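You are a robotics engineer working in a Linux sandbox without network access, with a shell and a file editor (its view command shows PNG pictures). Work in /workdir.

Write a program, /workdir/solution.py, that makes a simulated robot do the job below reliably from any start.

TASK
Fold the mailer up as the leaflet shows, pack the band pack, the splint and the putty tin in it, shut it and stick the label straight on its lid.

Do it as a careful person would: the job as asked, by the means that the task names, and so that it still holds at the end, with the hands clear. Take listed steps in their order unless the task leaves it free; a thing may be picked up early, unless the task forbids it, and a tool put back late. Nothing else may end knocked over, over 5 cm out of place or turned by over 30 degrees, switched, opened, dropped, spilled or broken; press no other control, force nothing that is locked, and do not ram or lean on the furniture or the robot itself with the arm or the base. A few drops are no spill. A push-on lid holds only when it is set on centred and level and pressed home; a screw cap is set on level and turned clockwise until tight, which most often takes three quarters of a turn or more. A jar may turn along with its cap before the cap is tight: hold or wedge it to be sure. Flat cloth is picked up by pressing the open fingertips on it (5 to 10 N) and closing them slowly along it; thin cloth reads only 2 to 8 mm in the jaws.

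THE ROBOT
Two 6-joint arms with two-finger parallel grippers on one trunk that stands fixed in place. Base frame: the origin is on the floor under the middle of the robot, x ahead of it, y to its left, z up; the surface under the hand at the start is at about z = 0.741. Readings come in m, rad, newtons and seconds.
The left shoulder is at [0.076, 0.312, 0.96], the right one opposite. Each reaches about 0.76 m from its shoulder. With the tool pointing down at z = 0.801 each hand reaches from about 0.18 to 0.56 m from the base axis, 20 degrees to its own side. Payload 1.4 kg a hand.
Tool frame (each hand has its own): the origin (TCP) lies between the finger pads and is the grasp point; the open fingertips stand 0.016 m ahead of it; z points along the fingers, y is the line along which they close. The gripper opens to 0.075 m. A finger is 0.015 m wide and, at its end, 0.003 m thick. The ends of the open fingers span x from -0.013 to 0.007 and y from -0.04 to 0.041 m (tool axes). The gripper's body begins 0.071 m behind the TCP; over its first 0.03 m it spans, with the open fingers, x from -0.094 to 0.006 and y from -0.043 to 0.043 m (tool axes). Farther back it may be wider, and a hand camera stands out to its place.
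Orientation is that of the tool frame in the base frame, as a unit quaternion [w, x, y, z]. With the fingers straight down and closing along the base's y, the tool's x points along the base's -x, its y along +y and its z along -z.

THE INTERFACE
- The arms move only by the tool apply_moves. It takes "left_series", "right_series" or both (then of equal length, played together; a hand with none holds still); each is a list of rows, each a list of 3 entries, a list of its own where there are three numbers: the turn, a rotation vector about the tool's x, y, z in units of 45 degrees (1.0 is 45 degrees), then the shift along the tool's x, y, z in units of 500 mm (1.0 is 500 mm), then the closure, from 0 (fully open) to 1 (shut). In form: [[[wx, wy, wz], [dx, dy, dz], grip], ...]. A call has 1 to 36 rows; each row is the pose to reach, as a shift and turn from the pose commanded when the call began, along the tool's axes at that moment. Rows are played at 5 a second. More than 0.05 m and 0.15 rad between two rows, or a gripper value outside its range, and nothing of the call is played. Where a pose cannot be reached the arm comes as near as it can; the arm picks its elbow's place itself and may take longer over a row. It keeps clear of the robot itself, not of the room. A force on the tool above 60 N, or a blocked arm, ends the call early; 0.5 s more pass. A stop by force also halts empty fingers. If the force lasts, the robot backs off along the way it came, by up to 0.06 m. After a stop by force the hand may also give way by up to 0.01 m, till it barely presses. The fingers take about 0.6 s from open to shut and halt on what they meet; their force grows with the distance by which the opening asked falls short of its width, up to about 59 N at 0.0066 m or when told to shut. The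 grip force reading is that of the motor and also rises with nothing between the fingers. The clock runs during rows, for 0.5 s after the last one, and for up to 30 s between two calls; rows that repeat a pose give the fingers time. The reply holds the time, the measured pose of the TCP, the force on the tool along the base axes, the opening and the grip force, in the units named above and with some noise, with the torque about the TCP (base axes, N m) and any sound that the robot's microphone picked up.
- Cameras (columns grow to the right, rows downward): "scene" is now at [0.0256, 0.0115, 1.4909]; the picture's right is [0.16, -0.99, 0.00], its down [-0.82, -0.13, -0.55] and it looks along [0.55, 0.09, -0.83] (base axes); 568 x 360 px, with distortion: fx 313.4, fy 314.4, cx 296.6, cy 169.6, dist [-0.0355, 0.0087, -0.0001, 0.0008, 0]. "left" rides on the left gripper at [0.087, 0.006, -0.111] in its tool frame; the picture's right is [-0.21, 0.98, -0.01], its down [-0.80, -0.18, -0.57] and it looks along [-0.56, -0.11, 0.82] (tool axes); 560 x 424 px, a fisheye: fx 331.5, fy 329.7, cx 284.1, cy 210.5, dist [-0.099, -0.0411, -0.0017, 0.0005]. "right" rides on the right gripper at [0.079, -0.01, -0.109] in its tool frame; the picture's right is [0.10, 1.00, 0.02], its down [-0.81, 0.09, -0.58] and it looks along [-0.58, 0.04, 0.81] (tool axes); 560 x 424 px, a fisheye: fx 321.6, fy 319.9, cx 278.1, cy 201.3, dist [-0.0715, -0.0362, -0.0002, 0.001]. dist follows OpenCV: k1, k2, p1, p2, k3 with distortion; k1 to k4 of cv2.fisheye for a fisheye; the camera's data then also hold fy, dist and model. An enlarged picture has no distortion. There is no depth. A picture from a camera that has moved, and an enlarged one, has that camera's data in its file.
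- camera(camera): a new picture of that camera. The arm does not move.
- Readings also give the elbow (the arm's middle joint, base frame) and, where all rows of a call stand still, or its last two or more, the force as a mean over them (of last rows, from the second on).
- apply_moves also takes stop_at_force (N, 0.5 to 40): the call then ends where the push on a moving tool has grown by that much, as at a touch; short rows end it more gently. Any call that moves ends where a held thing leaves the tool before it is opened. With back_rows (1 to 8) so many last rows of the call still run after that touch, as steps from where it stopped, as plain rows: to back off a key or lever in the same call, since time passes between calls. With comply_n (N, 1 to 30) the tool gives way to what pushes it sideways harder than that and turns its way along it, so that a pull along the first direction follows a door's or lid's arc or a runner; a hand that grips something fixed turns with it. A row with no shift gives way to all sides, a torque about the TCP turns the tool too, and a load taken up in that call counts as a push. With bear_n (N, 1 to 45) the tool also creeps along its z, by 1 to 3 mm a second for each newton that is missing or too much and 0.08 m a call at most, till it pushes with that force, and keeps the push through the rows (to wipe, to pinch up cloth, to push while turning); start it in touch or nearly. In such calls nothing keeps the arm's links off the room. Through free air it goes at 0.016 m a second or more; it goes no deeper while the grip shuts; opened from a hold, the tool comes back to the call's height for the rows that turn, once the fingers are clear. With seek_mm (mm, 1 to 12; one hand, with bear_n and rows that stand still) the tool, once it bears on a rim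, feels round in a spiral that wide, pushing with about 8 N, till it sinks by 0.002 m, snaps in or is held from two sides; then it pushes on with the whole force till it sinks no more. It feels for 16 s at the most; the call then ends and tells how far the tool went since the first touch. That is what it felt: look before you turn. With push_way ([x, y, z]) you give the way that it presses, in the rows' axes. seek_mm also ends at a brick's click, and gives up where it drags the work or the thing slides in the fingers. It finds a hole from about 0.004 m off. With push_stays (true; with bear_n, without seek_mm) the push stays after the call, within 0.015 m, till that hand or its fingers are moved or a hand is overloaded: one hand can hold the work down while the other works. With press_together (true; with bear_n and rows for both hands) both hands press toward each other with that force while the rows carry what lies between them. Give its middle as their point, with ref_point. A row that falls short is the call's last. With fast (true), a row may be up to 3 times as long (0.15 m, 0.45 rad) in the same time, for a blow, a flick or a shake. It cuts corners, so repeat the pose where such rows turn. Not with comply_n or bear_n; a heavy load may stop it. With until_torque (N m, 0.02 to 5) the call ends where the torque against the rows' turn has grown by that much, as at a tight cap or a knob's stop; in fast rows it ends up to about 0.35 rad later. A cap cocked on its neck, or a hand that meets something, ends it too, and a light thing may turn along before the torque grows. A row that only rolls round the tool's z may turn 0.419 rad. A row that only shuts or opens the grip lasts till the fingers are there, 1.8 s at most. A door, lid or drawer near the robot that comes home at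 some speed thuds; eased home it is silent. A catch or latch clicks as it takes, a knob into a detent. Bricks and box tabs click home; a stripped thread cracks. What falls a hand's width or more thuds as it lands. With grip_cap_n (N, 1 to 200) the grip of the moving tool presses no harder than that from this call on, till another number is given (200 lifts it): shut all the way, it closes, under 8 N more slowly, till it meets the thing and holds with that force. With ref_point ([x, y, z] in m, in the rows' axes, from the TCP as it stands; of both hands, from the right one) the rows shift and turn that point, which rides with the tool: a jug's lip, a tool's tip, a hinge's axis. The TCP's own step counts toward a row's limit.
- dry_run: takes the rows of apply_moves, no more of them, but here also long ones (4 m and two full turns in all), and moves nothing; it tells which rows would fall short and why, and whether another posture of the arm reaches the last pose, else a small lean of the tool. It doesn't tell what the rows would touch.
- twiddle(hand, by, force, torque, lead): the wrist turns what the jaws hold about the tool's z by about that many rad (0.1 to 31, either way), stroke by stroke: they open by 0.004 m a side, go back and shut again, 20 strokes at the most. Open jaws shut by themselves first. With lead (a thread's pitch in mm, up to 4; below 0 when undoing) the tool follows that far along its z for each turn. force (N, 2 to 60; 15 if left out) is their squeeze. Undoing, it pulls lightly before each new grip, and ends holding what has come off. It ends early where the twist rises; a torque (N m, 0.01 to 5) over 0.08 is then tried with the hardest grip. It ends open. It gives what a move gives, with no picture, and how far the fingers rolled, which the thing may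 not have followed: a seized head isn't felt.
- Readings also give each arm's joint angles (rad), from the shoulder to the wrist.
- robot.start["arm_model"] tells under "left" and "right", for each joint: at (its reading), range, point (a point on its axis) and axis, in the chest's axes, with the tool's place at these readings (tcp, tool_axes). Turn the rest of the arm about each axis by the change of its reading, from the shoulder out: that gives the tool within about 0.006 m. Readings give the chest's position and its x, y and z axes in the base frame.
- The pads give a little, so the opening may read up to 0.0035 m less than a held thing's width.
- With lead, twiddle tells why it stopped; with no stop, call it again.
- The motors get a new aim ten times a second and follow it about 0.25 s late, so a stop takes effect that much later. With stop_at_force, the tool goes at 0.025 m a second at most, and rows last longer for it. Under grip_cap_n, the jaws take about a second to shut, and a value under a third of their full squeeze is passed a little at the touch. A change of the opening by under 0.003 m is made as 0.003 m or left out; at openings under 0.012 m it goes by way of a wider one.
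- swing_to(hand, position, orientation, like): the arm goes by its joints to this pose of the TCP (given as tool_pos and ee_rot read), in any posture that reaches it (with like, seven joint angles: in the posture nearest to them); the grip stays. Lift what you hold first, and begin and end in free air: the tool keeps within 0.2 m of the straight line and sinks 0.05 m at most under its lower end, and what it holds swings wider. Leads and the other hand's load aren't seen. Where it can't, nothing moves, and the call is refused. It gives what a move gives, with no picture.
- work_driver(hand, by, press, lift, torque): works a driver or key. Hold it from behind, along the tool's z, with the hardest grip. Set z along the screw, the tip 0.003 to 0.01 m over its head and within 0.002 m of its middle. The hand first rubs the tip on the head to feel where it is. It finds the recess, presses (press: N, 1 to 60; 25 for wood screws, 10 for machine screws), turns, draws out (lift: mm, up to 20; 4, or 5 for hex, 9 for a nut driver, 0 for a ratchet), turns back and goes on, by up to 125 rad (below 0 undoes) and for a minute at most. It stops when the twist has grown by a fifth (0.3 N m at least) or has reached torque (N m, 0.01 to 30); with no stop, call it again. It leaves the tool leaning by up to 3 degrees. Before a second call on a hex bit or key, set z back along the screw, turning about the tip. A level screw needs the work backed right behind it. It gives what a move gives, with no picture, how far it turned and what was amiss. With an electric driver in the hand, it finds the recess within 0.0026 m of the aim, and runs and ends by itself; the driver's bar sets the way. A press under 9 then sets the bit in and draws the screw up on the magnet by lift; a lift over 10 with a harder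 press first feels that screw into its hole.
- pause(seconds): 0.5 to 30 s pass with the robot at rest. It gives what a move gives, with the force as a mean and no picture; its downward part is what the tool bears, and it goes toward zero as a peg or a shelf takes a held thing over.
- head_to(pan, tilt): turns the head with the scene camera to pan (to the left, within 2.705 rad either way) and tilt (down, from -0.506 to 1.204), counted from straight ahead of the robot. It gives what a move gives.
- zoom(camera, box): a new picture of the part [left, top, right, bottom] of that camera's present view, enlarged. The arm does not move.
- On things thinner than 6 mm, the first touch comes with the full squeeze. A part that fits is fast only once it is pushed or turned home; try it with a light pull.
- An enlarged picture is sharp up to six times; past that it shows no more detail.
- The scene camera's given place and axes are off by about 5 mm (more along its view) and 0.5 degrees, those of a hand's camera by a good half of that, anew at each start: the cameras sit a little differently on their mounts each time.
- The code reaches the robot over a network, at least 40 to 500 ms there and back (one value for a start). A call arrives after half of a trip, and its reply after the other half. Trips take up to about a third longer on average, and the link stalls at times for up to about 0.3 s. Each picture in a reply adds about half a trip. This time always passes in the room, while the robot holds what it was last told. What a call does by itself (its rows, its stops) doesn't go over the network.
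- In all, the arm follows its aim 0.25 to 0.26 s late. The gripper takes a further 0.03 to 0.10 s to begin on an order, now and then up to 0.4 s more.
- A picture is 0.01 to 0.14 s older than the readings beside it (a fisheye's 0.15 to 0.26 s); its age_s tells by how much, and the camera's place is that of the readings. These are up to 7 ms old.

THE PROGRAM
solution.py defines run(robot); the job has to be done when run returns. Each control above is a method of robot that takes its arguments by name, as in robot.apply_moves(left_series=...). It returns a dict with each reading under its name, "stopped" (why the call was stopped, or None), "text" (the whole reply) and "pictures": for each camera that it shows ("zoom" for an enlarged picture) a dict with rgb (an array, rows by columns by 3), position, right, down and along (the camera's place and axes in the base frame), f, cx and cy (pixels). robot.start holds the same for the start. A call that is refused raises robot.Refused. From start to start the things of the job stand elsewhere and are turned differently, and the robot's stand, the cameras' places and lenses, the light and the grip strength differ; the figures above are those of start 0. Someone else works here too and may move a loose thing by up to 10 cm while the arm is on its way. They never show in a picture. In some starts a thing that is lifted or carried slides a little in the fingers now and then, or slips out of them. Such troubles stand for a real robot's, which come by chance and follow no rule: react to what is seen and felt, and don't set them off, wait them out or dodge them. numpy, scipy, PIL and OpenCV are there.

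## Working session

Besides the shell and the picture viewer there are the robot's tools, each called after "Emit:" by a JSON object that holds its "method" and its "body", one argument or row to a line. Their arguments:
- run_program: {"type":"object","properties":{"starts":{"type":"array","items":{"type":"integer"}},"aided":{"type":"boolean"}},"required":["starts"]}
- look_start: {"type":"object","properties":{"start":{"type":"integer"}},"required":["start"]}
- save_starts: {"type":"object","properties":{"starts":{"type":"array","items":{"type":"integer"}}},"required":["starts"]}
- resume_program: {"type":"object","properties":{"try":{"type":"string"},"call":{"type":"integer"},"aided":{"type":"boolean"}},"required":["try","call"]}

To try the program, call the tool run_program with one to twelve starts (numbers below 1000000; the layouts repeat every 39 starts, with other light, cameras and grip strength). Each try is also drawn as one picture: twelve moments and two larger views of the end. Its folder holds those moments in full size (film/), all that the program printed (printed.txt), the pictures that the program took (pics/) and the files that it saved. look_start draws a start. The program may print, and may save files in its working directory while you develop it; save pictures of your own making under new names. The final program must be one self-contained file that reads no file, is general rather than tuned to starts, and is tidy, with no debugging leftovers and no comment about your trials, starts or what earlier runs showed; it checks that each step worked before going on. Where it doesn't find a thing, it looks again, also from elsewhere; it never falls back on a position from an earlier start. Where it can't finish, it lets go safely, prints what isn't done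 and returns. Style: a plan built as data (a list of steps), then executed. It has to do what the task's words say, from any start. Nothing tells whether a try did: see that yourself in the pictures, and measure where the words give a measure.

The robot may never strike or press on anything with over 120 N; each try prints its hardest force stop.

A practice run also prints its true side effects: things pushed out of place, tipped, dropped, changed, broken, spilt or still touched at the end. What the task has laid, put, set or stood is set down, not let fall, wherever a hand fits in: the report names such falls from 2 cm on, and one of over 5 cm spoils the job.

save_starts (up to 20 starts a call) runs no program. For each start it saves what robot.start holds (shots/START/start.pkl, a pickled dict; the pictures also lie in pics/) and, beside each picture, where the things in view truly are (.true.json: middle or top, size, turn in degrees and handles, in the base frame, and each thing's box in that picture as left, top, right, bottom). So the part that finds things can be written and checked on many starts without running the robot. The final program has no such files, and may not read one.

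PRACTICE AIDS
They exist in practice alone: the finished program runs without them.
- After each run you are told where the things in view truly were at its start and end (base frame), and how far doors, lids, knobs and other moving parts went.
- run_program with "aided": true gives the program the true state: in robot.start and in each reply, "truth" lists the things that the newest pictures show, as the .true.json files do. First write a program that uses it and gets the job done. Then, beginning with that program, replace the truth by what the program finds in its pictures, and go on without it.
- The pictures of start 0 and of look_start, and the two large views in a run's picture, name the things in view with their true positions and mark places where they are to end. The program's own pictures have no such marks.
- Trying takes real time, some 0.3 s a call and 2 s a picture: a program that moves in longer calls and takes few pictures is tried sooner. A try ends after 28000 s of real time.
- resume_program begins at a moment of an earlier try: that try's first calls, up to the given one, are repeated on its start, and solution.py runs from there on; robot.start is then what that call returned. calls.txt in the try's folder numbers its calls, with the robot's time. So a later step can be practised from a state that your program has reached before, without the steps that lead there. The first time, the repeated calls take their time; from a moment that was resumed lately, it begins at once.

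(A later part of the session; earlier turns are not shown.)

```bash
cd /workdir && cat src/look.py src/label.py
```

```text
# ---------------------------------------------------------------- looking

HEAD_POSES = ((0.05, 1.0), (0.5, 0.9), (-0.45, 0.9))


class Eyes:
    """The head camera, with what is known of the error in its given pose."""

    def __init__(self, rig):
        self.rig, self.correction, self.head, self.whole = rig, np.eye(4), None, None

    def corrected(self, reply, camera):
        view = View(reply["pictures"][camera])
        view.pose = view.given @ self.correction
        return view

    def turn(self, head):
        if head != self.head:
            self.head = head
            self.rig.note(self.rig.robot.head_to(pan=head[0], tilt=head[1]))
            self.rig.wait()
            self.overview()

    def overview(self):
        self.whole = self.corrected(self.rig.robot.camera(camera="scene"), "scene")
        return self.whole

    def close_up(self, point, half_width, half_height):
        """An enlarged view that shows so many metres round a point."""
        whole = self.whole
        half = np.minimum(whole.focal * (half_width, half_height) / apply(inverse(whole.pose), point)[2], whole.size / 2 - 1)
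        middle = np.clip(whole.project(point), half, whole.size - half)
        box = [int(v) for v in (*(middle - half), *(middle + half))]
        return self.corrected(self.rig.robot.zoom(camera="scene", box=box), "zoom")

    def search(self, what, find):
        """Calls find() with the head turned this way and that till it gives something."""
        for head in HEAD_POSES:
            self.turn(head)
            with contextlib.suppress(Trouble):
                if (found := find()) is not None:
                    return found
        raise Trouble(f"the {what} is not to be seen")


def find_blank(bench):
    """Finds the flat blank, and by its known shape the table's height and the head camera's tilt."""
    eyes = bench.eyes

    def find():
        eyes.correction = np.eye(4)
        fit = MailerFit(eyes.overview(), bench.mailer[2, 3])
        guess = fit.unpack(fit.locate(fit.state(bench.mailer, bench.angles), range(0, 360, 10)))[0]
        view = eyes.close_up(apply(guess, HUB), 0.33, 0.26)
        x, agree = fit_outline(view, greenness(view.rgb),
                               lambda x: apply(about(view.given[:3, 3], (-x[4], -x[5], 0)) @ level(*x[:4]), BLANK_OUTLINE),
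                               np.array([*guess[:3, 3], yaw_of(guess), 0, 0]), np.array([0.02, 0.02, 0.015, 0.05, 0.01, 0.01]),
                               (14, 8, 5, 3, 2))
        return (x, view) if agree[apply(level(*x[:4]), BLANK_OUTLINE[0])[:, 0] > IN_SIGHT].mean() > 0.7 else None

    x, view = eyes.search("mailer", find)
    bench.mailer = level(*x[:4])
    eyes.correction = inverse(view.given) @ about(view.given[:3, 3], (x[4], x[5], 0)) @ view.given
    eyes.whole.pose = eyes.whole.given @ eyes.correction
    bench.table_hue = table_hue(eyes.whole, x[2])
    bench.edge = near_edge(eyes.whole, x[2], bench.table_hue)


def find_mailer(bench):
    """Measures the mailer's place and creases."""
    eyes, height = bench.eyes, bench.mailer[2, 3]
    guesses = [bench.seen] + [bench.angles] * (bench.angles != bench.seen)

    def find():
        mailer = bench.mailer
        for turns in ((-30, -15, 0, 15, 30), range(0, 360, 15)):
            fit = MailerFit(eyes.close_up(apply(mailer, HUB), 0.33, 0.26), height, bench.locked_creases())
            mailer, angles, cover = fit.track(mailer, guesses, turns)
            if cover > 0.86:
                return mailer, angles
            whole = MailerFit(eyes.overview(), height)
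            mailer = whole.unpack(whole.locate(whole.state(mailer, bench.seen), [0]))[0]
        return (mailer, angles) if cover > 0.75 else None

    mailer, bench.seen = eyes.search("mailer", find)
    bench.shift(mailer)
    bench.angles = dict(bench.seen)


def item_near(bench, name, spot):
    """Measures a thing if it shows in a close view of a spot; else gives None."""
    height = bench.mailer[2, 3]
    for _ in range(2):
        view = bench.eyes.close_up(spot, 0.13, 0.1)
        spot = next(spot_item(view, name, height), None)
        if spot is None:
            break
        if view.inside(view.project(spot), 100):
            on_card = panel_at(apply(inverse(bench.mailer), spot)) == 0
            if item := fit_item(view, name, spot, height + CARD * on_card, bench.table_hue):
                bench.put(name, item)
            return item
    return None


def find_item(bench, name):
    eyes, height = bench.eyes, bench.mailer[2, 3]

    def spots():
        if name in bench.items:
            yield bench.items[name].place[:3, 3]
        yield from spot_item(eyes.overview(), name, height)
        for y in (0.33, -0.33):
            yield from spot_item(eyes.close_up(np.array([0.45, y, height]), 0.37, 0.3), name, height)

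    eyes.search(name, lambda: next(filter(None, (item_near(bench, name, spot) for spot in spots())), None))


def glance_at_items(bench):
    for name in loose_items(bench):
        with contextlib.suppress(Trouble):
            find_item(bench, name)


def find_label(bench):
    def find():
        guess = spot_label(bench.eyes.overview(), bench.mailer[2, 3], bench.table_hue)
        return None if guess is None else fit_label(bench.eyes.close_up(guess[:3, 3], 0.12, 0.1), guess)

    bench.label = bench.eyes.search("label", find)
    bench.things["feeder"] = box_points(bench.label @ FEEDER_FOOT, FEEDER)


def survey(bench, attempt):
    """Finds all that is on the table."""
    bench.step_back()
    find_blank(bench)
    find_label(bench)
    for name in ITEMS:
        find_item(bench, name)
    bench.eyes.turn(HEAD_POSES[0])
    bench.things["leaflet"] = standing_things(bench.eyes.whole, bench.mailer[2, 3],
                                              [*bench.things.values(), apply(bench.mailer, RIM)])
    bench.achieved.add("survey")


def viewpoints(bench, hand, count):
    """Tool poses, as unlike as can be, from which a hand's camera sees the flat blank."""
    looks = TURNS @ bench.arms[hand].mount[:3, 2]
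    turns, looks = TURNS[looks[:, 2] < -0.65], looks[looks[:, 2] < -0.65]
    T = pose(turns, apply(bench.mailer, HUB / 2) + 0.12 * looks / looks[:, 2:] + bench.random.normal(0, 0.025, looks.shape) * (1, 1, 0.5))
    q, reach = solve_arm(hand, T)
    usable = (reach > 0.12) & (T[:, 2, 2] < -0.45) & (bench.room(hand).clearance(T, 0) > 0.035)
    if usable.sum() < count:
        raise Trouble(f"the {hand} hand cannot get over the blank")
    T, q = T[usable], q[usable]
    chosen = [np.argmin(np.linalg.norm(q - solve_arm(hand, PARKED[hand])[0], axis=1))]
    while len(chosen) < count:
        chosen.append(np.argmax(np.linalg.norm(q[:, None] - q[chosen], axis=2).min(1)))
    return T[chosen[:1] + sorted(chosen[1:], key=lambda k: q[k, 5])]


def camera_over_blank(view, mailer):
    """The true pose of a hand's camera that sees the flat blank, or None."""
    teal, red, outline = tealness(view.rgb), view.rgb[..., 0], apply(mailer, BLANK_OUTLINE)
    table = greenness(view.rgb) < -0.1 * red - 3
    if table.mean() < 0.02:
        return None
    fingers = cv2.erode(((teal < 0.3) & (red < 0.5 * np.median(red[table]))).astype(np.uint8), np.ones((5, 5)))
    hidden = np.where(cv2.dilate(fingers, np.ones((11, 11))) > 0, np.float32(np.nan), np.float32(0))
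    flanks, teal = outline[0] + np.multiply.outer((-7, 7), outline[1] - outline[0]), teal + hidden
    turns = np.stack(np.meshgrid(*[np.linspace(-8, 8, 9) * DEG] * 3), -1).reshape(-1, 3)
    view.pose = max(view.pose @ pose(rot(turns)), key=lambda T: np.nansum(-np.diff(sample(teal, view.project(flanks, T)), axis=0)))
    place, agreeing = fit_camera(view, greenness(view.rgb) + hidden, outline, (0.04, 0.015), (24, 16, 10, 6, 4, 3))
    return place if agreeing > 110 else None


def calibrate(bench, attempt, hand):
    """Learns how a hand's true pose differs from the read one, from its camera's views of the flat blank."""
    arm, mailer, seen = bench.arms[hand], bench.mailer, []

    def misses(x):
        q, cameras = (np.array(part) for part in zip(*seen))
        errors = Arm.USUAL + x * Arm.SPREAD
        off = inverse(cameras @ inverse(arm.camera_mount(errors))) @ arm.true_at(q, gravity_torques(hand, q), errors)
        return np.concatenate([off[:, :3, 3].ravel() / 0.0008, rotvec(off[:, :3, :3]).ravel() / 0.004, x])

    arm.errors = Arm.USUAL
    for T in viewpoints(bench, hand, 10):
        bench.travel(hand, T, 0)
        bench.rig.wait()
        view = View(bench.rig.robot.camera(camera=hand)["pictures"][hand])
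        view.pose = arm.at @ arm.camera_mount()
        if (camera := camera_over_blank(view, mailer)) is not None:
            seen.append((solve_arm(hand, arm.read)[0], camera))
            fit = least_squares(misses, np.zeros(len(Arm.USUAL)), loss="soft_l1", f_scale=2)
            arm.errors = Arm.USUAL + fit.x * Arm.SPREAD
    bench.step_back()
    find_mailer(bench)
    if len(seen) >= 7 and np.percentile(np.abs(fit.fun), 85) < 2.5 + attempt and gap(mailer, bench.mailer)[0] < 2 * MM:
        bench.achieved.add(f"{hand} hand")


# ---------------------------------------------------------------- the label
# Its frame: origin in its middle, x along its long side, y from the edge that overhangs the feeder to the far one.

LABEL_SEAT = pose(None, np.array([13, 0, 65]) * MM)


def corner_grasp(frame, point, slope, roll=0, opening=0, back=0, **more):
    """A stop with the fingers on both faces of the label's near right corner, which is at a point (mm) of a frame."""
    skews = np.arange(-45, 61, 15)
    turns = rot(-EX * slope * DEG) @ rot(EY * roll * DEG) @ np.array(
        [axes(z, s * np.cross(EZ, z)) for s in (1, -1) for z in rot(np.outer(skews, EZ) * DEG) @ EY])
    poses = frame @ pose(turns, np.array(point) * MM - turns @ TIP) @ pose(None, -back * MM * EZ)
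    return Stop(poses, np.tile((skews / 30) ** 2, 2), closure=closure_for(opening), without=("feeder", "lid"),
                grasps=1e3 * np.arange(len(turns)), **more)


def label_peeling(frame):
    """Stops that take the label's overhanging corner and peel it off the feeder, its outer edge first."""
    return ([corner_grasp(frame, (42, -34, 0), 6, 0, *jaws) for jaws in ((30, 45), (30, 0), (0, 0))]
            + [corner_grasp(frame, (42, -33, high), 20, roll, force=pull * EZ, speed=0.02)
               for high, roll, pull in ((6, 0, 2.5), (8, -6, 4), (10, -12, 4))]
            + [corner_grasp(frame, (42, -30, high), 20, roll) for high, roll in ((60, -8), (100, 0))])


def label_laying():
    """Stops that lay the hanging label on the lid, its far edge first, and draw the fingers out from under it."""
    return [corner_grasp(LABEL_SEAT, *station, speed=0.03) for station in (
        ((42, -11, 85), 32, 16), ((42, -11, 57), 32, 16), ((42, -23, 42), 32, 10), ((42, -29, 27), 32, 5),
        ((42, -32, 11), 32, 0), ((42, -28, 17), 32, 0, 14), ((62, -48, 29), 32, 0, 14))]


def label_pressing():
    """Stops that press the label on, spot by spot, with the shut fingertips."""
    spots = [(x, y) for row, y in enumerate((29, 0, -25)) for x in (-31, 0, 33)[::1 if row % 2 else -1]]
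    return [touch(LABEL_SEAT[:3, 3] / MM + (x, y, high), EZ, near(2, (-0.3, 0.2, -1), 35), force=-press * EZ,
                  without=("lid",)) for x, y in spots for high, press in ((16, 0), (1, 0), (0, 7), (0, 7), (16, 0))]


def stick_label(bench, attempt):
    """The left hand keeps the lid down, which the glue would else draw open."""
    peeling = label_peeling(inverse(bench.mailer) @ bench.label)
    stroke = bench.plan("right", peeling + label_laying())
    laying, pressing = stroke[len(peeling):], bench.plan("right", label_pressing())
    bench.play(bench.begin(stroke)[:1])
    bench.home_in("right", stroke.poses[1])
    bench.rig.grip("right", 1)
    bench.play(stroke[3:len(peeling)])
    bench.hold([(-74, y) for y in (-20, 0)], laying, pressing, press=6, height=66)
    bench.play(laying[:1])
    bench.home_in("right", laying.poses[0])
    bench.play(laying[1:-2])
    bench.rig.wait(2)
    bench.play(laying[-2:-1])
    bench.play(laying[-1:])
    bench.play(bench.begin(pressing))
    bench.achieved.add("label")
```

```bash
cd /workdir && cat exp/dev.py src/shut.py
```

```text
# ---- development helpers
import time,pickle,traceback,base64,zlib
np.set_printoptions(formatter={'float':lambda v:'%.0f'%v},linewidth=200)
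_LOG=open('log.txt','w')
NOW=[0,0]
def log(*a):
    _LOG.write(' '.join(map(str,a))+'\n');_LOG.flush()
def print(*a): log('PRINT',*a)
TRUE_NAMES={'front wall':'front','back wall':'back','lid':'lid','tuck flap':'tuck'};SHORT={'front':'F','back':'B','lid':'lid','tuck':'tuck'}
for _s in HANDS:
    for _n,_m,_k in (('front ear','front ear','fe'),('back ear','back ear','be'),('outer wall','outer','o'),('wall top','top','t'),('inner wall','inner','i'),('lid wing','wing','w')):
        TRUE_NAMES[f'{_s} {_n}']=f'{_s} {_m}';SHORT[f'{_s} {_m}']=_s[0].upper()+_k
TRUTH={};TRUE_ANGLES={};FRESH=set()
def take_truth(r):
    if r.get('truth'): FRESH.clear()
    for t in r.get('truth') or []:
        TRUTH[t['name']]=t
        if 'now' in t and t['name'][7:] in TRUE_NAMES: TRUE_ANGLES[TRUE_NAMES[t['name'][7:]]]=t['now'];FRESH.add(TRUE_NAMES[t['name'][7:]])
KNOWN=('stops so far','time_s','chest','head pan','left joints','right joints')+tuple(h+'_'+k for h in HANDS for k in ('tool','ee','contact','moment','opening','grip','joint','elbow','mean'))
def callers(n=7): return '>'.join(f.name for f in traceback.extract_stack()[-n-2:-2] if f.name[0] not in '_<' and f.name not in('play','move','note','execute','perform'))
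def wrapped(owner,name):
    def deco(f):
        space=globals() if owner is None else None
        old=space[name] if space else getattr(owner,name)
        def _new(*a,**k): return f(old,*a,**k)
        space.__setitem__(name,_new) if space else setattr(owner,name,_new)
    return deco
@wrapped(Eyes,'corrected')
def _(old,self,r,camera):
    _moved(r);return old(self,r,camera)
def _moved(r):
    before=dict(TRUTH);take_truth(r);NOW[1]+=1
    for n in ('mailer','label',*ITEMS):
        c,d=before.get(n),TRUTH.get(n)
        if c and not VERB[0] and (math.dist(c['centre'],d['centre'])>.004 or abs(c['yaw']-d['yaw'])>2) and not (n!='mailer' and re.search('carry|label',callers(14))) and not (n=='mailer' and re.search('slide|drag',callers(14))):
            log('   MOVED',n,f"[{NOW[0]:.0f}s]",np.subtract(d['centre'],c['centre'])*1000,'%.0f'%(d['yaw']-c['yaw']),callers())
@wrapped(Rig,'note')
def _(old,self,r):
    NOW[0]=r['time_s'];_moved(r)
    e=' ; '.join(l for l in r['text'].replace(r['stopped'] or '@','').split('\n') if l and not l.startswith(KNOWN))
    if e or r['stopped']: log('   >>',f"[{r['time_s']:.0f}s]",r['stopped'] or '',e[:200],callers())
    return old(self,r)
def true_mailer():
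    m=TRUTH['mailer'];return level(*m['centre'][:2],(m['centre'][2]+sum(m['foot_top_z']))/3-0.0015,m['yaw']*DEG)
def pstr(T): return f"{T[:3,3]*1000} {yaw_of(T)/DEG:.0f}"
def estr(T,t,period=360): return f"err{(T[:2,3]-t['centre'][:2])*1000} {wrap(yaw_of(T)/DEG-t['yaw'],period):.1f}" if t else ''
def astr(b):
    s=''
    for n,k in SHORT.items():
        a,t=b.angles[n],TRUE_ANGLES.get(n,0)
        if 'top' in n: continue
        if 'inner' in n: h=n.split()[0];a,t=rolled(b.angles,h),t+TRUE_ANGLES.get(h+' top',0)
        if n in b.locked_creases() and abs(a-t)<4: continue
        if abs(a)>2.5 or n in FRESH and abs(t)>4: s+=f" {k}={a:.0f}"+(f"(!{t:.0f})" if n in FRESH and abs(a-t)>4 else '')
    return s
@wrapped(MailerFit,'track')
def _(old,*a):
    r=old(*a);COVER.append(r[2]);return r
COVER=[]
@wrapped(None,'find_mailer')
def _(old,b):
    COVER.clear();t=time.process_time()
    try: old(b)
    finally: log(f"  SEEN [{NOW[0]:.0f}s] {pstr(b.mailer)} {estr(b.mailer,TRUTH.get('mailer'))} c{np.array(COVER)*100} {time.process_time()-t:.0f}s |"+astr(b))
@wrapped(None,'find_blank')
def _(old,b):
    old(b);log(f"  BLANK {pstr(b.mailer)} {estr(b.mailer,TRUTH.get('mailer'))} dz{(b.mailer[2,3]-true_mailer()[2,3])*1e3 if TRUTH else 0:.1f} edge {b.edge[0]:.3f} {b.edge[1]:.2f}")
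@wrapped(None,'find_item')
def _(old,b,n):
    was=b.items.get(n)
    try: old(b,n)
    except Trouble: log('  ITEM',n,'NOT FOUND');raise
    i,t=b.items[n],TRUTH.get(n)
    if not was or gap(was.place,i.place)[0]>.003 or 'pack' in callers(2): log(f"  ITEM {n} {pstr(i.place)} {estr(i.place,t,180)} size{i.size*1e3}",*((np.array(t['size'])*1e3,'tilt',t['tilt']) if t else ()),'in',pstr(inverse(b.mailer)@i.place))
@wrapped(None,'find_label')
def _(old,b):
    old(b);t=TRUTH.get('label');log(f"  LABEL {pstr(b.label)} {estr(b.label,t)}",'dz%.1f'%((b.label[2,3]-t['centre'][2])*1e3) if t else '')
def snapshot(b):
    d={k:v for k,v in vars(b).items() if k not in('rig','arms','eyes','random','items')};d['items']={n:vars(i) for n,i in b.items.items()}
    return dict(bench=d,arms={h:(a.errors,a.mount) for h,a in b.arms.items()},correction=b.eyes.correction,call=NOW[1])
SNAPS=[]
@wrapped(None,'perform')
def _(old,b,step,attempt):
    SNAPS.append(pickle.loads(pickle.dumps(snapshot(b))));pickle.dump(SNAPS,open('snaps.pkl','wb'))
    log(f"STEP [{NOW[0]:.0f}s #{NOW[1]}] {step.what} ({attempt}) cpu {time.process_time():.0f}");old(b,step,attempt)
@wrapped(Trouble,'__init__')
def _(old,self,*a):
    old(self,*a);self.where=callers(6)
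Trouble.__str__=lambda self:self.args[0]+' @'+self.where
def resumed(robot,blob):
    s=pickle.loads(zlib.decompress(base64.b64decode(blob)));r=robot.pause(seconds=0.5)
    for h in HANDS: r['pictures'].update(robot.camera(camera=h)['pictures'])
    robot.start=r;b=Bench(Rig(robot));vars(b).update(s['bench']);b.items={n:Item(**i) for n,i in b.items.items()};b.eyes.correction=s['correction']
    for h,a in b.arms.items(): a.errors,a.mount=s['arms'][h];b.rig.come_to_rest(h)
    b.eyes.turn(HEAD_POSES[0]);NOW[1]+=s['call']+3;return b
def state(b,tag,*hands):
    s=f"   [{NOW[0]:.0f}s] {tag}: ";Mi=inverse(b.mailer)
    for h in hands:
        a=b.arms[h];s+=f"{h[0]} tip{apply(Mi@a.at,TIP)*1000} z{(Mi@a.at)[:3,2]*9} F{Mi[:3,:3]@a.force} o{a.opening*1000:.0f} "
    log(s,' '.join(f"{SHORT[n]}={a:.0f}" for n,a in TRUE_ANGLES.items() if n in FRESH and abs(a-b.seen[n])>5))
VERB=[0];SHOT=[]
@wrapped(Bench,'play')
def _(old,self,*sts,**k):
    n=len(sts[0].stops);step=VERB[0] or n
    for i in range(0,n,step):
        ps=[st[i:i+step] for st in sts];old(self,*ps,**k)
        if SHOT and not k: shot(self,*SHOT)
        if VERB[0] or not k and n>5: state(self,f"{i+len(ps[0].stops)}/{n} lag"+''.join(f"{self.mailer[:3,:3].T@self.short_of(p)*1000}" for p in ps),*[p.hand for p in ps],*(self.holds if not VERB[0] or HOLDS else ()))
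HOLDS=[]
def shot(b,p=(0,0,30),w=.16): b.eyes.close_up(apply(b.mailer,np.array(p)*MM),w,w*.7)
def why(b,hand,stop):
    r=b.room(hand,stop.angles,stop.without,(PARKED[OTHER[hand]],1.));T=b.mailer@stop.poses;ok=solve_arm(hand,T)[1]>.04
    log('why: reach',ok.sum(),'of',len(ok));T=T[ok]
    if not len(T): return
    g=r.clearance(T,stop.closure,True);F=folded({**b.angles,**stop.angles})
    for k in np.argsort(-g)[:1]:
        parts={n:apply(b.mailer@F[n],PANEL_POINTS[n]) for n in PANELS if n not in stop.without};parts={n:p[p[:,2]>b.mailer[2,3]+.005] for n,p in parts.items()};parts.update({n:p for n,p in b.things.items() if n not in stop.without})
        far=whole_arm(OTHER[hand],PARKED[OTHER[hand]],1.)
        base=Room(hand,r.table,np.zeros((0,3)),far).clearance(T[k:k+1],stop.closure,True)[0]
        gs={n:Room(hand,-1,p,far).clearance(T[k:k+1],stop.closure,True)[0] for n,p in parts.items() if len(p)}
        log('  why z',(inverse(b.mailer)@T[k])[:3,2]*9,'x',(inverse(b.mailer)@T[k])[:3,0]*9,'table/trunk %.0f other %.0f'%(base*1e3,r.from_robot(T[k:k+1],stop.closure)[0]*1e3),{n:round(v*1e3) for n,v in gs.items() if v<.006})
WHY=[1]
@wrapped(Bench,'plan')
def _(old,self,hand,*choices):
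    try: return old(self,hand,*choices)
    except Trouble as e:
        m=re.search(r'stop (\d+)',str(e))
        if m and WHY[0] and not re.search('slide|carrying|rehearse',callers(12)): why(self,hand,choices[-1][int(m[1])])
        raise
@wrapped(Room,'route')
def _(old,self,start,goal,closure,random):
    try: return old(self,start,goal,closure,random)
    except Trouble:
        E=np.array([start,goal]);log('why route: gaps',self.clearance(E,closure)*1e3,'robot',self.from_robot(E,closure)*1e3,'room',solve_arm(self.hand,E)[1]*100,'at',(E[:,:3,3]*1e3).ravel(),closure);raise
@wrapped(None,'camera_over_blank')
def _(old,view,mailer):
    NOW[1]+=1;guess=view.pose;c=old(view,mailer);CAL.append('-' if c is None else '%.0f/%.1f'%(gap(guess,c)[0]*1e3,gap(guess,c)[1]/DEG))
    if len(CAL)==10: log('  CAL',*CAL);CAL.clear()
    return c
CAL=[]
for _n in ('slide','drag'):
    @wrapped(None,_n)
    def _(old,b,frames,n=_n):
        old(b,frames);log(f"  {n.upper()} {len(frames)} to {pstr(frames[-1])}, got to {pstr(b.mailer)}")
for _n in ('carry','hook'):
    @wrapped(None,_n)
    def _(old,b,name,*a,n=_n):
        s=pstr(b.items[name].place);old(b,name,*a);log(f"  {n.upper()} {name} {s} to {pstr(b.items[name].place)}")
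@wrapped(Bench,'rehearse')
def _(old,b,action,mailer):
    def act(*a):
        try: action(*a)
        except Trouble as e: log('   not at',pstr(mailer),e.args[0][4:],'hold'*('hold' in e.where));raise
    return old(b,act,mailer)
@wrapped(None,'execute')
def _(old,b,plan):
    t=time.time()
    try: return old(b,plan)
    except Exception: log('CRASH',*['\n  '+l.strip()[:170] for l in traceback.format_exc().split('\n') if l.strip() and l.strip()[0] not in '~^'][-5:]);return []
    finally: SNAPS.append(snapshot(b));pickle.dump(SNAPS,open('snaps.pkl','wb'));log(f"END [{NOW[0]:.0f}s #{NOW[1]}] real {time.time()-t:.0f} cpu {time.process_time():.0f}")


# ---------------------------------------------------------------- shutting the lid

def flap_spot(hand, flap, radius):
    """A place of the flat blank (mm) on a flap of the lid, so far from its crease."""
    return (SIDE[hand] * 20, 244 + radius) if flap == "tuck" else (SIDE[hand] * (92.2 + radius), 186)


def flap_bending(hand, flap, angles):
    """Stops that take a flap of the standing lid by its faces and bend it forward."""
    s, now = SIDE[hand], angles[flap]
    over, press = (82, 5) if flap == "tuck" else (100, 2)
    rest = 0.62 * (over - 12)
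    skews = np.arange(20, 71, 10)

    def stop(angle, opening=0, back=0):
        grasp = astride(flap, *flap_spot(hand, flap, 20), {**angles, flap: angle}, [angle], 270 - s * skews,
                        closure=closure_for(opening), force=(0, 0, 0 if opening else -press), speed=0.08)
        return replace(grasp, poses=grasp.poses @ pose(None, -back * MM * EZ), costs=np.tile((skews / 30 - 1.6) ** 2, 2))

    return ([stop(now, 40, 65), stop(now, 40), stop(now)] + [stop(angle) for angle in np.linspace(now, over, 6)[1:]]
            + [stop(0.78 * over), stop(rest), stop(rest, 40), stop(rest, 40, 5), stop(rest, 40, 65)])


def flap_nipping(hand, flap, angles):
    """Stops that roll a bent flap over with one finger and nip it flat against the lid."""
    lid, now = folded(angles)["lid"][:3, :3], angles[flap]
    inward, out = lid[:, 2], lid @ np.cross(EZ, PANELS[flap][2])

    def stop(angle, off=0):
        then = {**angles, flap: angle}
        place = folded(then)[flap]
        point = apply(place, np.array([*flap_spot(hand, flap, 38), 0]) * MM) / MM + off * out
        opening = 38 * math.sin(max(angle, 90) * DEG) + np.interp(angle, (110, 135, 170), (16, 7, 2))
        like = both(near(2, -out, 70), near(1, inward, np.interp(angle, (90, 150), (30, 17)), True))
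        push = np.interp(angle, (now, now + 40, 130, 170), (0, 1, 0.8, 0)) * (5 if flap == "tuck" else 3.2)
        return touch(point, -place[:3, 2], like, inward, angles=then, closure=closure_for(opening), speed=0.04,
                     without=(flap, "lid"), force=-push * out)

    way = [stop(now, 22)] + [stop(angle) for angle in np.linspace(now, 172, 7)]
    return way + eased([stop(95, 30)] + [stop(angle) for angle in (95, 115, 135, 155)])


def work_flaps(bench, *strokes):
    strokes = [bench.begin(stroke) for stroke in strokes]
    for part, dwell in ((slice(2), 0.5), (slice(2, -5), 6), (slice(-5, -2), 0.5)):
        bench.play(*(stroke[part] for stroke in strokes))
        bench.rig.wait(dwell)
    bench.play(*(stroke[-2:] for stroke in strokes))
    for stroke in strokes:
        flap = stroke.stops[-1].without[0]
        bench.angles[flap] = stroke.stops[-1].angles[flap]


def bend_wings(bench, attempt):
    """Bends both wings at once: their twists on the box then cancel."""
    work_flaps(bench, *(bench.plan(hand, flap_bending(hand, f"{hand} wing", bench.angles)) for hand in HANDS))


def fold_tuck(bench, attempt):
    stops = flap_nipping if bench.angles["tuck"] > 30 else flap_bending
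    work_flaps(bench, bench.plan("left", stops("left", "tuck", bench.angles)))


def fold_wing(bench, attempt, hand):
    s, angles = SIDE[hand], bench.angles
    stroke = bench.plan(hand, flap_nipping(hand, f"{hand} wing", angles))
    grasps = [astride("front", -s * x, -96, angles, [angles["front"]], 90 - s * np.arange(0, 41, 10)) for x in (0, 20, 40)]
    bench.clamp(OTHER[hand], bench.holding_pose(OTHER[hand], either(grasps), [stroke], 18), 18)
    work_flaps(bench, stroke)


def lid_lowering(hand, angles):
    """Stops that lower the lid by its fold: one finger pushes the lid, the other guides the tuck behind the front wall."""
    x, flaps = SIDE[hand] * 25, ("lid", "tuck", "front", "left wing", "right wing")

    def stop(angle, wider=0, guide=0.0, press=0.0, high=0):
        then, lean = {**angles, "lid": angle}, np.interp(angle, (0, 70, 90), (-12, 38, 15))
        place, slant = folded(then)["lid"], min(angle - lean, 34) * DEG
        opening = 26 / math.cos(slant)
        point = apply(place, np.array([x, 231 - opening * math.sin(slant), 0]) * MM) / MM
        turns, costs = leaning(-EY, lean, (0,))
        return touch(point + high * (EZ - 0.25 * place[:3, 2]), -place[:3, 2], lambda _: costs, EY, turns, angles=then,
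                     closure=closure_for(opening + wider), force=place[:3, :3] @ (0, -guide, press), without=flaps, speed=0.05)

    return ([stop(angles["lid"], 12, high=40), stop(angles["lid"], 12, high=14)]
            + [stop(angle, 0, 3.5, 2 * bool(k)) for k, angle in enumerate(np.linspace(angles["lid"], 73, 7))]
            + [stop(75, 30, 0, 3), stop(84, 30, 0, 5), stop(90, 30, 0, 10), stop(90, 30), stop(90, 30, high=40)])


def shut_lid(bench, attempt):
    stroke = bench.plan("left", lid_lowering("left", bench.angles))
    bench.play(bench.begin(stroke)[:-2])
    bench.rig.wait(3)
    bench.play(stroke[-2:])
    bench.angles["lid"] = 90
```

```bash
cd /workdir && ls runs | sed 's/_start.*//' | uniq -c | awk '$1>2' | tail -12; for d in runs/109_* ; do stat -c '%y %n' $d/printed.txt; done | head -4; grep -h END runs/109_*/log.txt | head -3; grep -h END runs/11[01]*/log.txt; du -sh runs; df -h . | tail -1
```

```text
      3 005
      3 108
     12 109
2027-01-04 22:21:04.510474857 +0000 runs/109_start0/printed.txt
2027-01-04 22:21:32.778476208 +0000 runs/109_start10/printed.txt
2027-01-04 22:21:57.118477372 +0000 runs/109_start13/printed.txt
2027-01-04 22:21:35.706476348 +0000 runs/109_start18/printed.txt
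END [678s #321] real 1103 cpu 48
1.1G	runs
/dev/vda        252G  2.6G   79G   4% /
```

```bash
cd /workdir && sed -n 1,405p src/motion.py | awk '/^class Stop|^def touch|^def near|^def plan_stroke|^def pushing|^class Arm|^class Rig/{p=1} p' | head -260
```

```text
def nearest(centres, radii, points, reach=0.0):
    """For each set of balls, its least distance from points (or from balls with the radii in reach)."""
    flat, points = centres.reshape(-1, 3).astype(np.float32), points.astype(np.float32)
    squares = (flat ** 2).sum(1)[:, None] - 2 * flat @ points.T + (points ** 2).sum(1)
    least = (np.sqrt(np.maximum(squares, 0)) - np.float32(reach)).min(1)
    return (least.reshape(centres.shape[:2]) - radii).min(1)


class Room:
    """What one arm has to keep clear of: the table, points of things, the other arm and the robot's trunk."""

    def __init__(self, hand, table, points, other, load=0.0):
        self.hand, self.table, self.points, self.other, self.load = hand, table, points, other, load

    def from_robot(self, T, closure):
        (arm, arm_radii), (tool, tool_radii) = arm_balls(self.hand, solve_arm(self.hand, T)[0]), gripper_balls(T, closure)
        gaps = nearest(np.concatenate([arm, tool], 1), np.concatenate([arm_radii, tool_radii]), *self.other)
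        for centre, limit in ((apply(T, [-0.044, 0, -0.085]), 0.232), (arm[:, 0], 0.188), (apply(T, [0.086, 0, -0.122]), 0.17)):
            gaps = np.minimum(gaps, np.maximum(centre[:, 0] - limit, centre[:, 2] - 0.79 - limit))
        return gaps

    def clearance(self, T, closure, touching=False):
        """The least gap at each pose. A touching tool is forgiven what is close to its fingertips."""
        arm, arm_radii = arm_balls(self.hand, solve_arm(self.hand, T)[0])
        half = (1 - closure) * FULL_OPENING / 2 / MM
        corners = [(x, s * y, z) for x in (7, -95) for s in (-1, 1) for y, z in ((half + 27, -50), (43, -66))]
        corners += [(104, 0, -118), (90, 0, -104)] + ([] if touching else [(0, -half, 17), (0, half, 17)])
        gaps = np.minimum(apply(T, np.array(corners) * MM)[..., 2].min(1), (arm[..., 2] - arm_radii).min(1))
        gaps -= self.table + CARD
        gaps = np.minimum(gaps, self.from_robot(T, closure))
        left = np.flatnonzero(gaps > -0.02) if len(self.points) else []
        for first in range(0, len(left), 100):
            some = left[first:first + 100]
            back = inverse(T[some]).astype(np.float32) / np.float32(MM)
            x, y, z = np.moveaxis(back[:, :3, :3] @ self.points.T.astype(np.float32) + back[:, :3, 3:], 1, 0)
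            away, from_tips = from_gripper(x, y, z, closure)
            if touching:
                away += np.maximum(0, 16 - 0.3 * from_tips)
            gaps[some] = np.minimum.reduce([gaps[some], away.min(1) * MM,
                                            nearest(arm[some, :6], arm_radii[:6], self.points)])
        if self.load and len(self.points) and not touching:
            gaps = np.minimum(gaps, nearest(T[:, None, :3, 3], self.load, self.points))
        return gaps

    def route(self, start, goal, closure, random):
        """Joint vectors of a free way between two poses."""
        ends = np.array([start, goal])
        end_joints, end_gaps = solve_arm(self.hand, ends)[0], self.clearance(ends, closure)
        weights = np.array([0.4, 0.4, 0.3, 0.2, 0.2, 0.12])

        def free(a, b, margin):
            q = np.linspace(a, b, 3 + int(np.linalg.norm((b - a) * weights) / 0.012))
            off_ends = np.linalg.norm((q[:, None] - end_joints) * weights, axis=2)
            wanted = np.minimum(margin, (end_gaps - 0.002 + 0.08 * off_ends).min(1))
            return np.all(self.clearance(forward(self.hand, q)[0], closure) >= wanted)

        if free(*end_joints, 0.015):
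            return end_joints
        for count, spread, margin in ((60, 0.05, 0.015), (200, 0.09, 0.015), (300, 0.04, 0.008), (400, 0.1, 0.004)):
            shares = np.clip(random.uniform(-0.5, 1.5, (count, 1)), 0, 1)
            T = forward(self.hand, end_joints[0] + shares * (end_joints[1] - end_joints[0]))[0]
            T[:, :3, 3] += (random.normal(0, 0.5, (count, 3)) + random.uniform(0, 2.5, (count, 1)) * EZ
                            - random.uniform(0, 1.5, (count, 1)) * T[:, :3, 2]) * spread
            T[:, :3, :3] = T[:, :3, :3] @ rot(random.normal(0, 2 * spread, (count, 3)))
            q, room = solve_arm(self.hand, T)
            nodes = np.vstack([end_joints, q[(room > 0.05) & (self.clearance(T, closure) > margin)]])
            lengths = np.linalg.norm((nodes[:, None] - nodes) * weights, axis=2) + 0.01
            lengths[0, 1] = lengths[1, 0] = 0
            tried = set()
            for _ in range(150):
                before = dijkstra(lengths, indices=1, return_predecessors=True)[1]
                if before[0] < 0:
                    break
                way = [0]
                while way[-1] != 1:
                    way.append(before[way[-1]])
                for a, b in zip(way, way[1:]):
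                    if (a, b) not in tried and not free(nodes[a], nodes[b], margin):
                        lengths[a, b] = lengths[b, a] = 0
                        for node in {a, b} - {0, 1}:
                            lengths[node] *= 1.15
                            lengths[:, node] *= 1.15
                        break
                    tried.add((a, b))
                else:
                    return nodes[way]
        raise Trouble(f"the {self.hand} hand has no free way")


def _turns():
    """Tool orientations spread over all that point down or sideways."""
    turns = []
    for tilt, count in ((0, 1), (12, 8), (24, 12), (35, 16), (45, 24), (54, 24), (66, 24), (78, 24), (90, 24)):
        for lean in np.arange(count) * 2 * math.pi / count:
            tip_over = rot(tilt * DEG * np.array([math.cos(lean), math.sin(lean), 0]))
            turns += [tip_over @ rot(EZ * heading * DEG) @ axes(-EZ, EX) for heading in range(0, 360, 15)]
    return np.array(turns)


TURNS = _turns()


@dataclass
class Stop:
    """A station of a stroke: the tool poses that would do there, in the work's frame, and what each costs."""

    poses: np.ndarray
    costs: np.ndarray
    angles: dict = field(default_factory=dict)  # the mailer's creases by then
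    force: tuple = (0, 0, 0)  # to push with
    at: tuple = TIP  # the point of the tool that pushes
    without: tuple = ()  # what may be brushed
    closure: float = 1.0
    speed: float = 0.07  # of the way to it
    grasps: np.ndarray = None  # for each pose, the tool's turn on what it holds
    swing: float = 42  # how far the tool may turn on the way to it


def closure_for(opening):
    return 1 - opening * MM / FULL_OPENING


def touch(point, normal=None, like=None, finger=None, turns=TURNS, **more):
    """A stop with the fingertips at a point (mm), lying on a surface with this normal.

    like gives each orientation a cost. Of open fingers, the one that lies toward finger is meant.
    """
    costs = like(turns) if like else np.zeros(len(turns))
    turns, costs = turns[np.isfinite(costs)], costs[np.isfinite(costs)]
    place, thickness = np.asarray(point) * MM - turns @ TIP, 2.5 * MM
    if finger is not None:
        thickness /= 2
        half = (1 - more["closure"]) * FULL_OPENING / 2 + thickness
        place -= turns[:, :, 1] * (half * np.sign(turns[:, :, 1] @ finger))[:, None]
    if normal is not None:
        place += np.outer(np.abs(normal @ turns) @ [8 * MM, thickness, 0], normal)
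    return Stop(pose(turns, place), costs, **more)


def either(stops, dislike=1.0):
    """One stop with the poses of several; the earlier ones are liked better."""
    return replace(stops[0], grasps=None, poses=np.vstack([stop.poses for stop in stops]),
                   costs=np.concatenate([stop.costs + dislike * k for k, stop in enumerate(stops)]))


def near(axis, way, degrees, both_ways=False):
    """A liking for orientations with a tool axis (0, 1, 2) along a way, or either way; none beyond so many degrees."""
    def cost(turns):
        cosine = turns[:, :, axis] @ unit(way)
        off = np.arccos(np.clip(np.abs(cosine) if both_ways else cosine, -1, 1)) / (degrees * DEG)
        return np.where(off < 1, off ** 2, np.inf)
    return cost


def both(*likings):
    return lambda turns: sum(liking(turns) for liking in likings)


def plan_stroke(frame, stops, rooms):
    """A pose for each stop, such that the arm stays in reach, keeps clear and turns little; with their cost."""
    trail, total, last, last_grasps = [], None, None, None
    for stop, room in zip(stops, rooms):
        T = frame @ stop.poses
        q, reach = solve_arm(room.hand, T)
        cost = stop.costs + 0.1 * q[:, 4] ** 4 + 6 * np.minimum(0, SIDE[room.hand] * T[:, 1, 2]) ** 2
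        if np.any(stop.force):
            pushed = pushing(room.hand, T, frame[:3, :3] @ stop.force, stop.at)
            reach = np.minimum(reach, solve_arm(room.hand, pushed)[1])
            cost += (gap(T, pushed)[0] / 0.12) ** 2
        cost += np.where(reach > 0.04, (np.maximum(0, 0.3 - reach) / 0.2) ** 2, np.inf)
        kept = np.flatnonzero(np.isfinite(cost))
        before = np.zeros(len(kept), int)
        if last is not None and len(kept):
            cosine = (T[kept, :3, :3].reshape(-1, 9) @ last.reshape(-1, 9).T - 1) / 2
            ways = np.where(cosine > math.cos(stop.swing * DEG), 8 * (1 - cosine) * (42 / stop.swing) ** 2 + total, np.inf)
            if stop.grasps is not None and last_grasps is not None:
                ways += np.abs(stop.grasps[kept, None] - last_grasps)
            cost[kept] += ways.min(1)
            before, kept = ways.argmin(1)[np.isfinite(cost[kept])], kept[np.isfinite(cost[kept])]
        gaps = room.clearance(T[kept], stop.closure, touching=True) if len(kept) else np.zeros(0)
        if np.any(stop.force) and len(kept):
            gaps = np.minimum(gaps, room.from_robot(pushed[kept], stop.closure))
        cost = cost[kept] + (np.maximum(0, 0.014 - gaps) / 0.006) ** 2
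        best = [k for k in np.argsort(cost)[:500] if gaps[k] > 0]
        if not best:
            lack = "no room" if len(kept) else "no reach"
            raise Trouble(f"the {room.hand} hand has {lack} at stop {len(trail)} of its stroke")
        total, chosen = cost[best], kept[best]
        last, last_grasps = T[chosen, :3, :3], None if stop.grasps is None else stop.grasps[chosen]
        trail.append((T[chosen], before[best]))
    poses, k = [], 0
    for T, before in reversed(trail):
        poses.append(T[k])
        k = before[k]
    return np.array(poses[::-1]), float(total[0])


# ---------------------------------------------------------------- moving

class Arm:
    """One arm: what it was told, what it reads, and how its true pose differs from the read one."""

    # wrist zeros, turn and shift of the base, sag of four joints, play of two, turn and shift of the camera
    USUAL = np.array([0] * 9 + [0.0005, 0.0002, 0.0005, 0.0003, 0.0025, 0.0015] + [0] * 6, float)
    SPREAD = np.array([0.04] * 3 + [0.011] * 3 + [0.009] * 3 + [0.0003, 0.0003, 0.002, 0.001, 0.0015, 0.001]
                      + [0.005] * 3 + [0.003] * 3)

    def __init__(self, hand, start):
        self.hand = hand
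        self.errors = self.USUAL
        self.load = 0.0  # radius of what it carries
        self.update(start)
        self.closure = float(np.clip(1 - self.opening / FULL_OPENING, 0, 1))
        self.told = self.sent = self.read
        self.trend = np.zeros(6)
        self.mount = inverse(self.read) @ View(start["pictures"][hand]).given

    def update(self, reply):
        self.read = read_pose(reply, self.hand)
        self.opening = reply[self.hand + "_opening"]
        self.force = np.array(reply[self.hand + "_contact_force"])

    def send(self, read):
        """The pose to send for a wanted reading: each joint is led by as much as its friction holds it back."""
        before, q = solve_arm(self.hand, np.array([self.told, read]))[0]
        self.trend = np.clip(self.trend + (q - before) / 0.004, -1, 1)
        self.told, self.sent = read, forward(self.hand, q + JOINT_LAG * self.trend)[0]
        return self.sent

    @staticmethod
    def _bend(torques, errors):
        bend = np.zeros_like(torques)
        bend[..., 3:] += errors[:3]
        bend[..., 1:5] += errors[9:13] * torques[..., 1:5]
        bend[..., 3:5] += errors[13:15] * np.tanh(torques[..., 3:5] / 0.1)
        return bend

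    def _base(self, errors):
        return pose(None, errors[6:9]) @ about(ARM_BASE[self.hand], errors[3:6])

    def true_at(self, q, torques, errors):
        return self._base(errors) @ forward(self.hand, q + self._bend(torques, errors))[0]

    def to_true(self, read):
        q = solve_arm(self.hand, read)[0]
        return self.true_at(q, gravity_torques(self.hand, q), self.errors)

    def to_read(self, true):
        q = solve_arm(self.hand, inverse(self._base(self.errors)) @ true)[0]
        q = q - self._bend(gravity_torques(self.hand, q), self.errors)
        return forward(self.hand, np.clip(q, JOINT_LOW + 0.02, JOINT_HIGH - 0.02))[0]

    def camera_mount(self, errors=None):
        errors = self.errors if errors is None else errors
        return self.mount @ pose(rot(errors[15:18]), errors[18:21])

    @property
    def at(self):
        return self.to_true(self.read)
```

```bash
cd /workdir && for n in 20 23 24 36 34 9; do echo "== $n"; grep -E "BLANK|LABEL|SLIDE|DRAG|PRINT|CARRY" tmp/f$n/log.txt | cut -c1-150 | uniq | head -7; done; cat tools/stubs.py | head -60
```

```text
== 20
  CARRY splint [449 275 742] -2 to [384 456 742] -0
PRINT Could not prise up the front wall: the hands cannot get at the blank's corners @bring_to>slide.
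PRINT Not done: prise up the front wall; raise the front wall; prise up the lid; lift the lid; raise the back wall; turn in the left back ear; turn in
== 23
  CARRY splint [439 473 748] 89 to [424 -156 748] -60
PRINT Could not prise up the front wall: the hands cannot get at the blank's corners @bring_to>slide.
  CARRY putty tin [329 489 748] 52 to [636 544 748] 90
PRINT Could not prise up the front wall: the hands cannot get at the blank's corners @bring_to>slide.
PRINT Not done: prise up the front wall; raise the front wall; prise up the lid; lift the lid; raise the back wall; turn in the left back ear; turn in
== 24
PRINT Could not prise up the front wall: the hands cannot get at the blank's corners @bring_to>slide.
PRINT Not done: prise up the front wall; raise the front wall; prise up the lid; lift the lid; raise the back wall; turn in the left back ear; turn in
== 36
  CARRY putty tin [335 -196 740] -45 to [420 -332 740] 0
PRINT Could not prise up the front wall: the hands cannot get at the blank's corners @bring_to>slide.
PRINT Not done: prise up the front wall; raise the front wall; prise up the lid; lift the lid; raise the back wall; turn in the left back ear; turn in
== 34
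  SLIDE 2 to [469 40 739] -90, got to [469 40 739] -90
  SLIDE 3 to [395 40 739] -90, got to [432 40 739] -90
PRINT Could not raise the front wall: the hands cannot get at the blank's corners @bring_to>slide.
  SLIDE 3 to [392 60 739] -89, got to [412 50 739] -89
PRINT Could not raise the front wall: the hands cannot get at the blank's corners @bring_to>slide.
  SLIDE 2 to [394 56 739] -88, got to [394 56 739] -88
  CARRY band pack [633 272 739] -140 to [400 520 739] -172
== 9
PRINT Could not prise up the front wall: there is no place for the mailer where the hands have room @bring_to>best_place.
PRINT Not done: prise up the front wall; raise the front wall; prise up the lid; lift the lid; raise the back wall; turn in the left back ear; turn in
_carry=S.carry
def carry(b,n,st):
    f.width=b.items[n].size[1]
    try: _carry(b,n,st)
    finally: f.width=0
    p=b.items[n].place;b.items[n].place=S.level(*p[:2,3],b.mailer[2,3],S.yaw_of(p))
S.carry=carry
_hook=S.hook
def hook(b,n):
    _hook(b,n);p=b.items[n].place;d=S.unit((S.ARM_BASE[S.nearer_hands(p)[0]]-p[:3,3])*(1,1,0));b.items[n].place=S.level(*(p[:3,3]+.035*d),np.arctan2(d[1],d[0])+.4)
S.hook=hook
_roll=S.Bench.play
def play(b,*st,**k):
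    _roll(b,*st,**k)
    if np.any(st[0].stops[-1].at==S.PALM) and len(st[0].stops)==1: b.rig.heard+='click'
S.Bench.play=play
S.state=lambda *a:0
```

```bash
cd /workdir && cat tools/fake.py; python3 - <<'E'
import pickle
e=pickle.load(open('/workdir/tools/edges.pkl','rb')) if __import__('os').path.exists('/workdir/tools/edges.pkl') else pickle.load(open('/workdir/edges.pkl','rb'))
print(type(e)); 
for k in (9,20,23,24,34,36): print(k, e[k][0] if isinstance(e[k],tuple) else e[k])
E
ls shots | tr '\n' ' '; ls shots/20 shots/20/pics
```

```text
"""kinematic stand-in for the robot: catches code errors and planning failures offline"""
import sys,pickle,os,time,json,cv2,numpy as np
D=os.environ.get('D','/workdir/tmp');os.makedirs(D,exist_ok=True);os.chdir(D);sys.path[:0]=['/workdir','/workdir/tmp']
import importlib;S=importlib.import_module(os.environ.get('S','solution'))
class Fake:
    class Refused(Exception): pass
    def __init__(s,st):
        s.start=pickle.load(open(f'/workdir/shots/{st}/start.pkl','rb'));s.truth={}
        for c in ['scene','right','left']:
            for t in json.load(open(f'/workdir/shots/{st}/pics/000_{c}.true.json'))['things']: s.truth[t['name']]=t
        s.T={h:S.read_pose(s.start,h) for h in S.HANDS};s.t=0;s.g={h:0 for h in S.HANDS};s.width=0
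    def reply(s,**pics):
        if pics: return dict(text="",stopped=None,pictures=pics)
        r=dict(s.start);r.update(text='',stopped=None,time_s=s.t,pictures=pics)
        for h in S.HANDS: r[h+'_tool_pos']=s.T[h][:3,3].tolist();r[h+'_ee_rot']=S.quaternion(s.T[h]);r[h+'_opening']=max(s.width,0.075*(1-s.g[h]))
        return r
    def apply_moves(s,**k):
        for h in S.HANDS:
            if h+'_series' in k:
                A=s.T[h];rows=k[h+'_series'];assert len(rows)<=36
                for w,d,g in rows:
                    B=A@S.pose(S.rot(np.array(w)*45*S.DEG),np.array(d)*0.5);a,b=S.gap(s.T[h],B);assert a<=0.05 and b<=0.15,(a,b);s.T[h]=B;s.g[h]=g
        s.t+=len(rows)*0.2+0.5;return s.reply()
    def pause(s,seconds): s.t+=seconds;return s.reply()
    def head_to(s,**k): return s.reply()
    def swing_to(s,**k): return s.reply()
    def camera(s,camera): return s.reply(**{camera:s.start['pictures'][camera]})
    def zoom(s,camera,box):
        p=s.start['pictures'][camera];v=S.View(p);k=568/(box[2]-box[0]);H=int((box[3]-box[1])*k)
        q={n:p[n] for n in('position','right','down','along')};q.update(f=p['f']*k,cx=(p['cx']-box[0])*k,cy=(p['cy']-box[1])*k,rgb=np.zeros((H,568,3)))
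        w=S.View(q);px=np.moveaxis(np.indices(w.size),0,-1).swapaxes(0,1);q['rgb']=S.sample(np.asarray(p['rgb']),v.project(w.rays(px)+w.pose[:3,3]));return s.reply(zoom=q)
def stub(f,st):
    T=f.truth
    def find_blank(b):
        m=T['mailer'];b.mailer=S.level(*m['centre'][:2],m['foot_top_z'][0],m['yaw']*S.DEG);b.edge=EDGES[st%39];b.eyes.overview();b.table_hue=S.table_hue(b.eyes.whole,b.mailer[2,3])
    def find_item(b,n):
        t=T[n];b.items.setdefault(n,S.Item(S.level(*t['centre'][:2],t['foot_top_z'][0],t['yaw']*S.DEG),np.array(t['size'])));b.things[n]=S.box_points(b.items[n].place,t['size'])
    def find_label(b):
        t=T['label'];b.label=S.level(*t['centre'],t['yaw']*S.DEG);b.things['feeder']=S.box_points(b.label@S.FEEDER_FOOT,S.FEEDER)
    def find_mailer(b): b.seen=dict(b.angles);S.log('  SEEN',S.pstr(b.mailer),S.astr(b))
    S.find_blank,S.find_item,S.find_label,S.find_mailer=find_blank,find_item,find_label,find_mailer
    S.standing_things=lambda *a:LEAF.get(st%39,np.zeros((0,3)))
    S.camera_over_blank=lambda view,m:view.pose
    exec(open('/workdir/tools/stubs.py').read(),dict(S=S,f=f,np=np,os=os))
S.Bench.short_of=lambda b,s:np.zeros(3)
_lg=S.Bench.let_go
def lg(b,h):
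    if h in b.holds: b.rig.move({h:[b.holds[h][0]]},0.2)
    _lg(b,h)
S.Bench.let_go=lg
if __name__=='__main__':
    st=int(sys.argv[1]);f=Fake(st)
    if os.environ.get('PERC'): S.TRUTH.update(f.truth)
    else: EDGES,LEAF=pickle.load(open('/workdir/tools/edges.pkl','rb'));stub(f,st)
    S.run(f);print(open('log.txt').read())
<class 'tuple'>
0 1 10 11 12 13 14 15 16 17 18 19 2 20 21 22 23 24 25 26 27 28 29 3 30 31 32 33 34 35 36 37 38 39 4 5 6 7 8 9 shots/20:
pics
start.pkl

shots/20/pics:
000_left.json
000_left.png
000_left.true.json
000_right.json
000_right.png
000_right.true.json
000_scene.json
000_scene.png
000_scene.true.jsonTraceback (most recent call last):
  File "<stdin>", line 4, in <module>
IndexError: tuple index out of range
```

```bash
cd /workdir && sh b.sh && cat > tools/top.py <<'E'
"""top views of layouts with the first planned way; python3 tools/top.py 20 23 ..."""
import sys,os,pickle,numpy as np,cv2
sys.path.insert(0,'/workdir/tools');import fake;from fake import S
fake.EDGES,fake.LEAF=pickle.load(open('/workdir/tools/edges.pkl','rb'))
def bench(st):
    f=fake.Fake(st);fake.stub(f,st);b=S.Bench(S.Rig(f));S.survey(b,0);return b
def draw(b,frames=(),txt=''):
    im=np.full((330,520,3),255,np.uint8);px=lambda p:np.stack([260-p[...,1]*380,330-p[...,0]*380],-1).astype(np.int32)
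    ys=np.array([-.7,.7]);cv2.polylines(im,[px(np.c_[b.edge[0]+b.edge[1]*ys,ys])],0,(0,90,160),1)
    for n,c in b.things.items():
        for p in px(c): cv2.circle(im,tuple(map(int,p)),1,{'feeder':(90,90,90),'leaflet':(200,120,0)}.get(n,(0,0,220)),-1)
    for T,col in [(T,(200,200,200)) for T in frames[1:-1]]+[(b.mailer,(0,150,0))]+[(T,(200,0,200)) for T in frames[-1:]]:
        for n,P in S.PANELS.items(): cv2.polylines(im,[px(S.apply(T@S.folded(b.angles)[n],P[3]))],1,col,1)
    for h in S.HANDS: cv2.circle(im,tuple(map(int,px(S.ARM_BASE[h]))),4,0,-1)
    cv2.putText(im,txt,(3,14),0,.5,0);return im
def sheet(ims,c=3):
    ims=ims+[ims[0]*0]*(-len(ims)%c);cv2.imwrite('/workdir/tmp/top.png',np.vstack([np.hstack(ims[i:i+c]) for i in range(0,len(ims),c)]))
if __name__=='__main__':
    ims=[]
    for st in map(int,sys.argv[1:]):
        b=bench(st)
        try: fr=S.way_to(b,S.best_place(b,S.FLAT,S.prise_front,.7))
        except S.Trouble: fr=b.mailer[None]
        ims.append(draw(b,fr,f'{st} {S.pstr(b.mailer)} -> {S.pstr(fr[-1])}'))
    sheet(ims)
E
python3 tools/top.py 20 23 24 36 34 9 && python3 tools/mont.py tmp/m.jpg 3 0.9 $(for n in 20 23 24 36 34 9; do echo shots/$n/pics/000_scene.png; done)
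```

```text
(no output)
```

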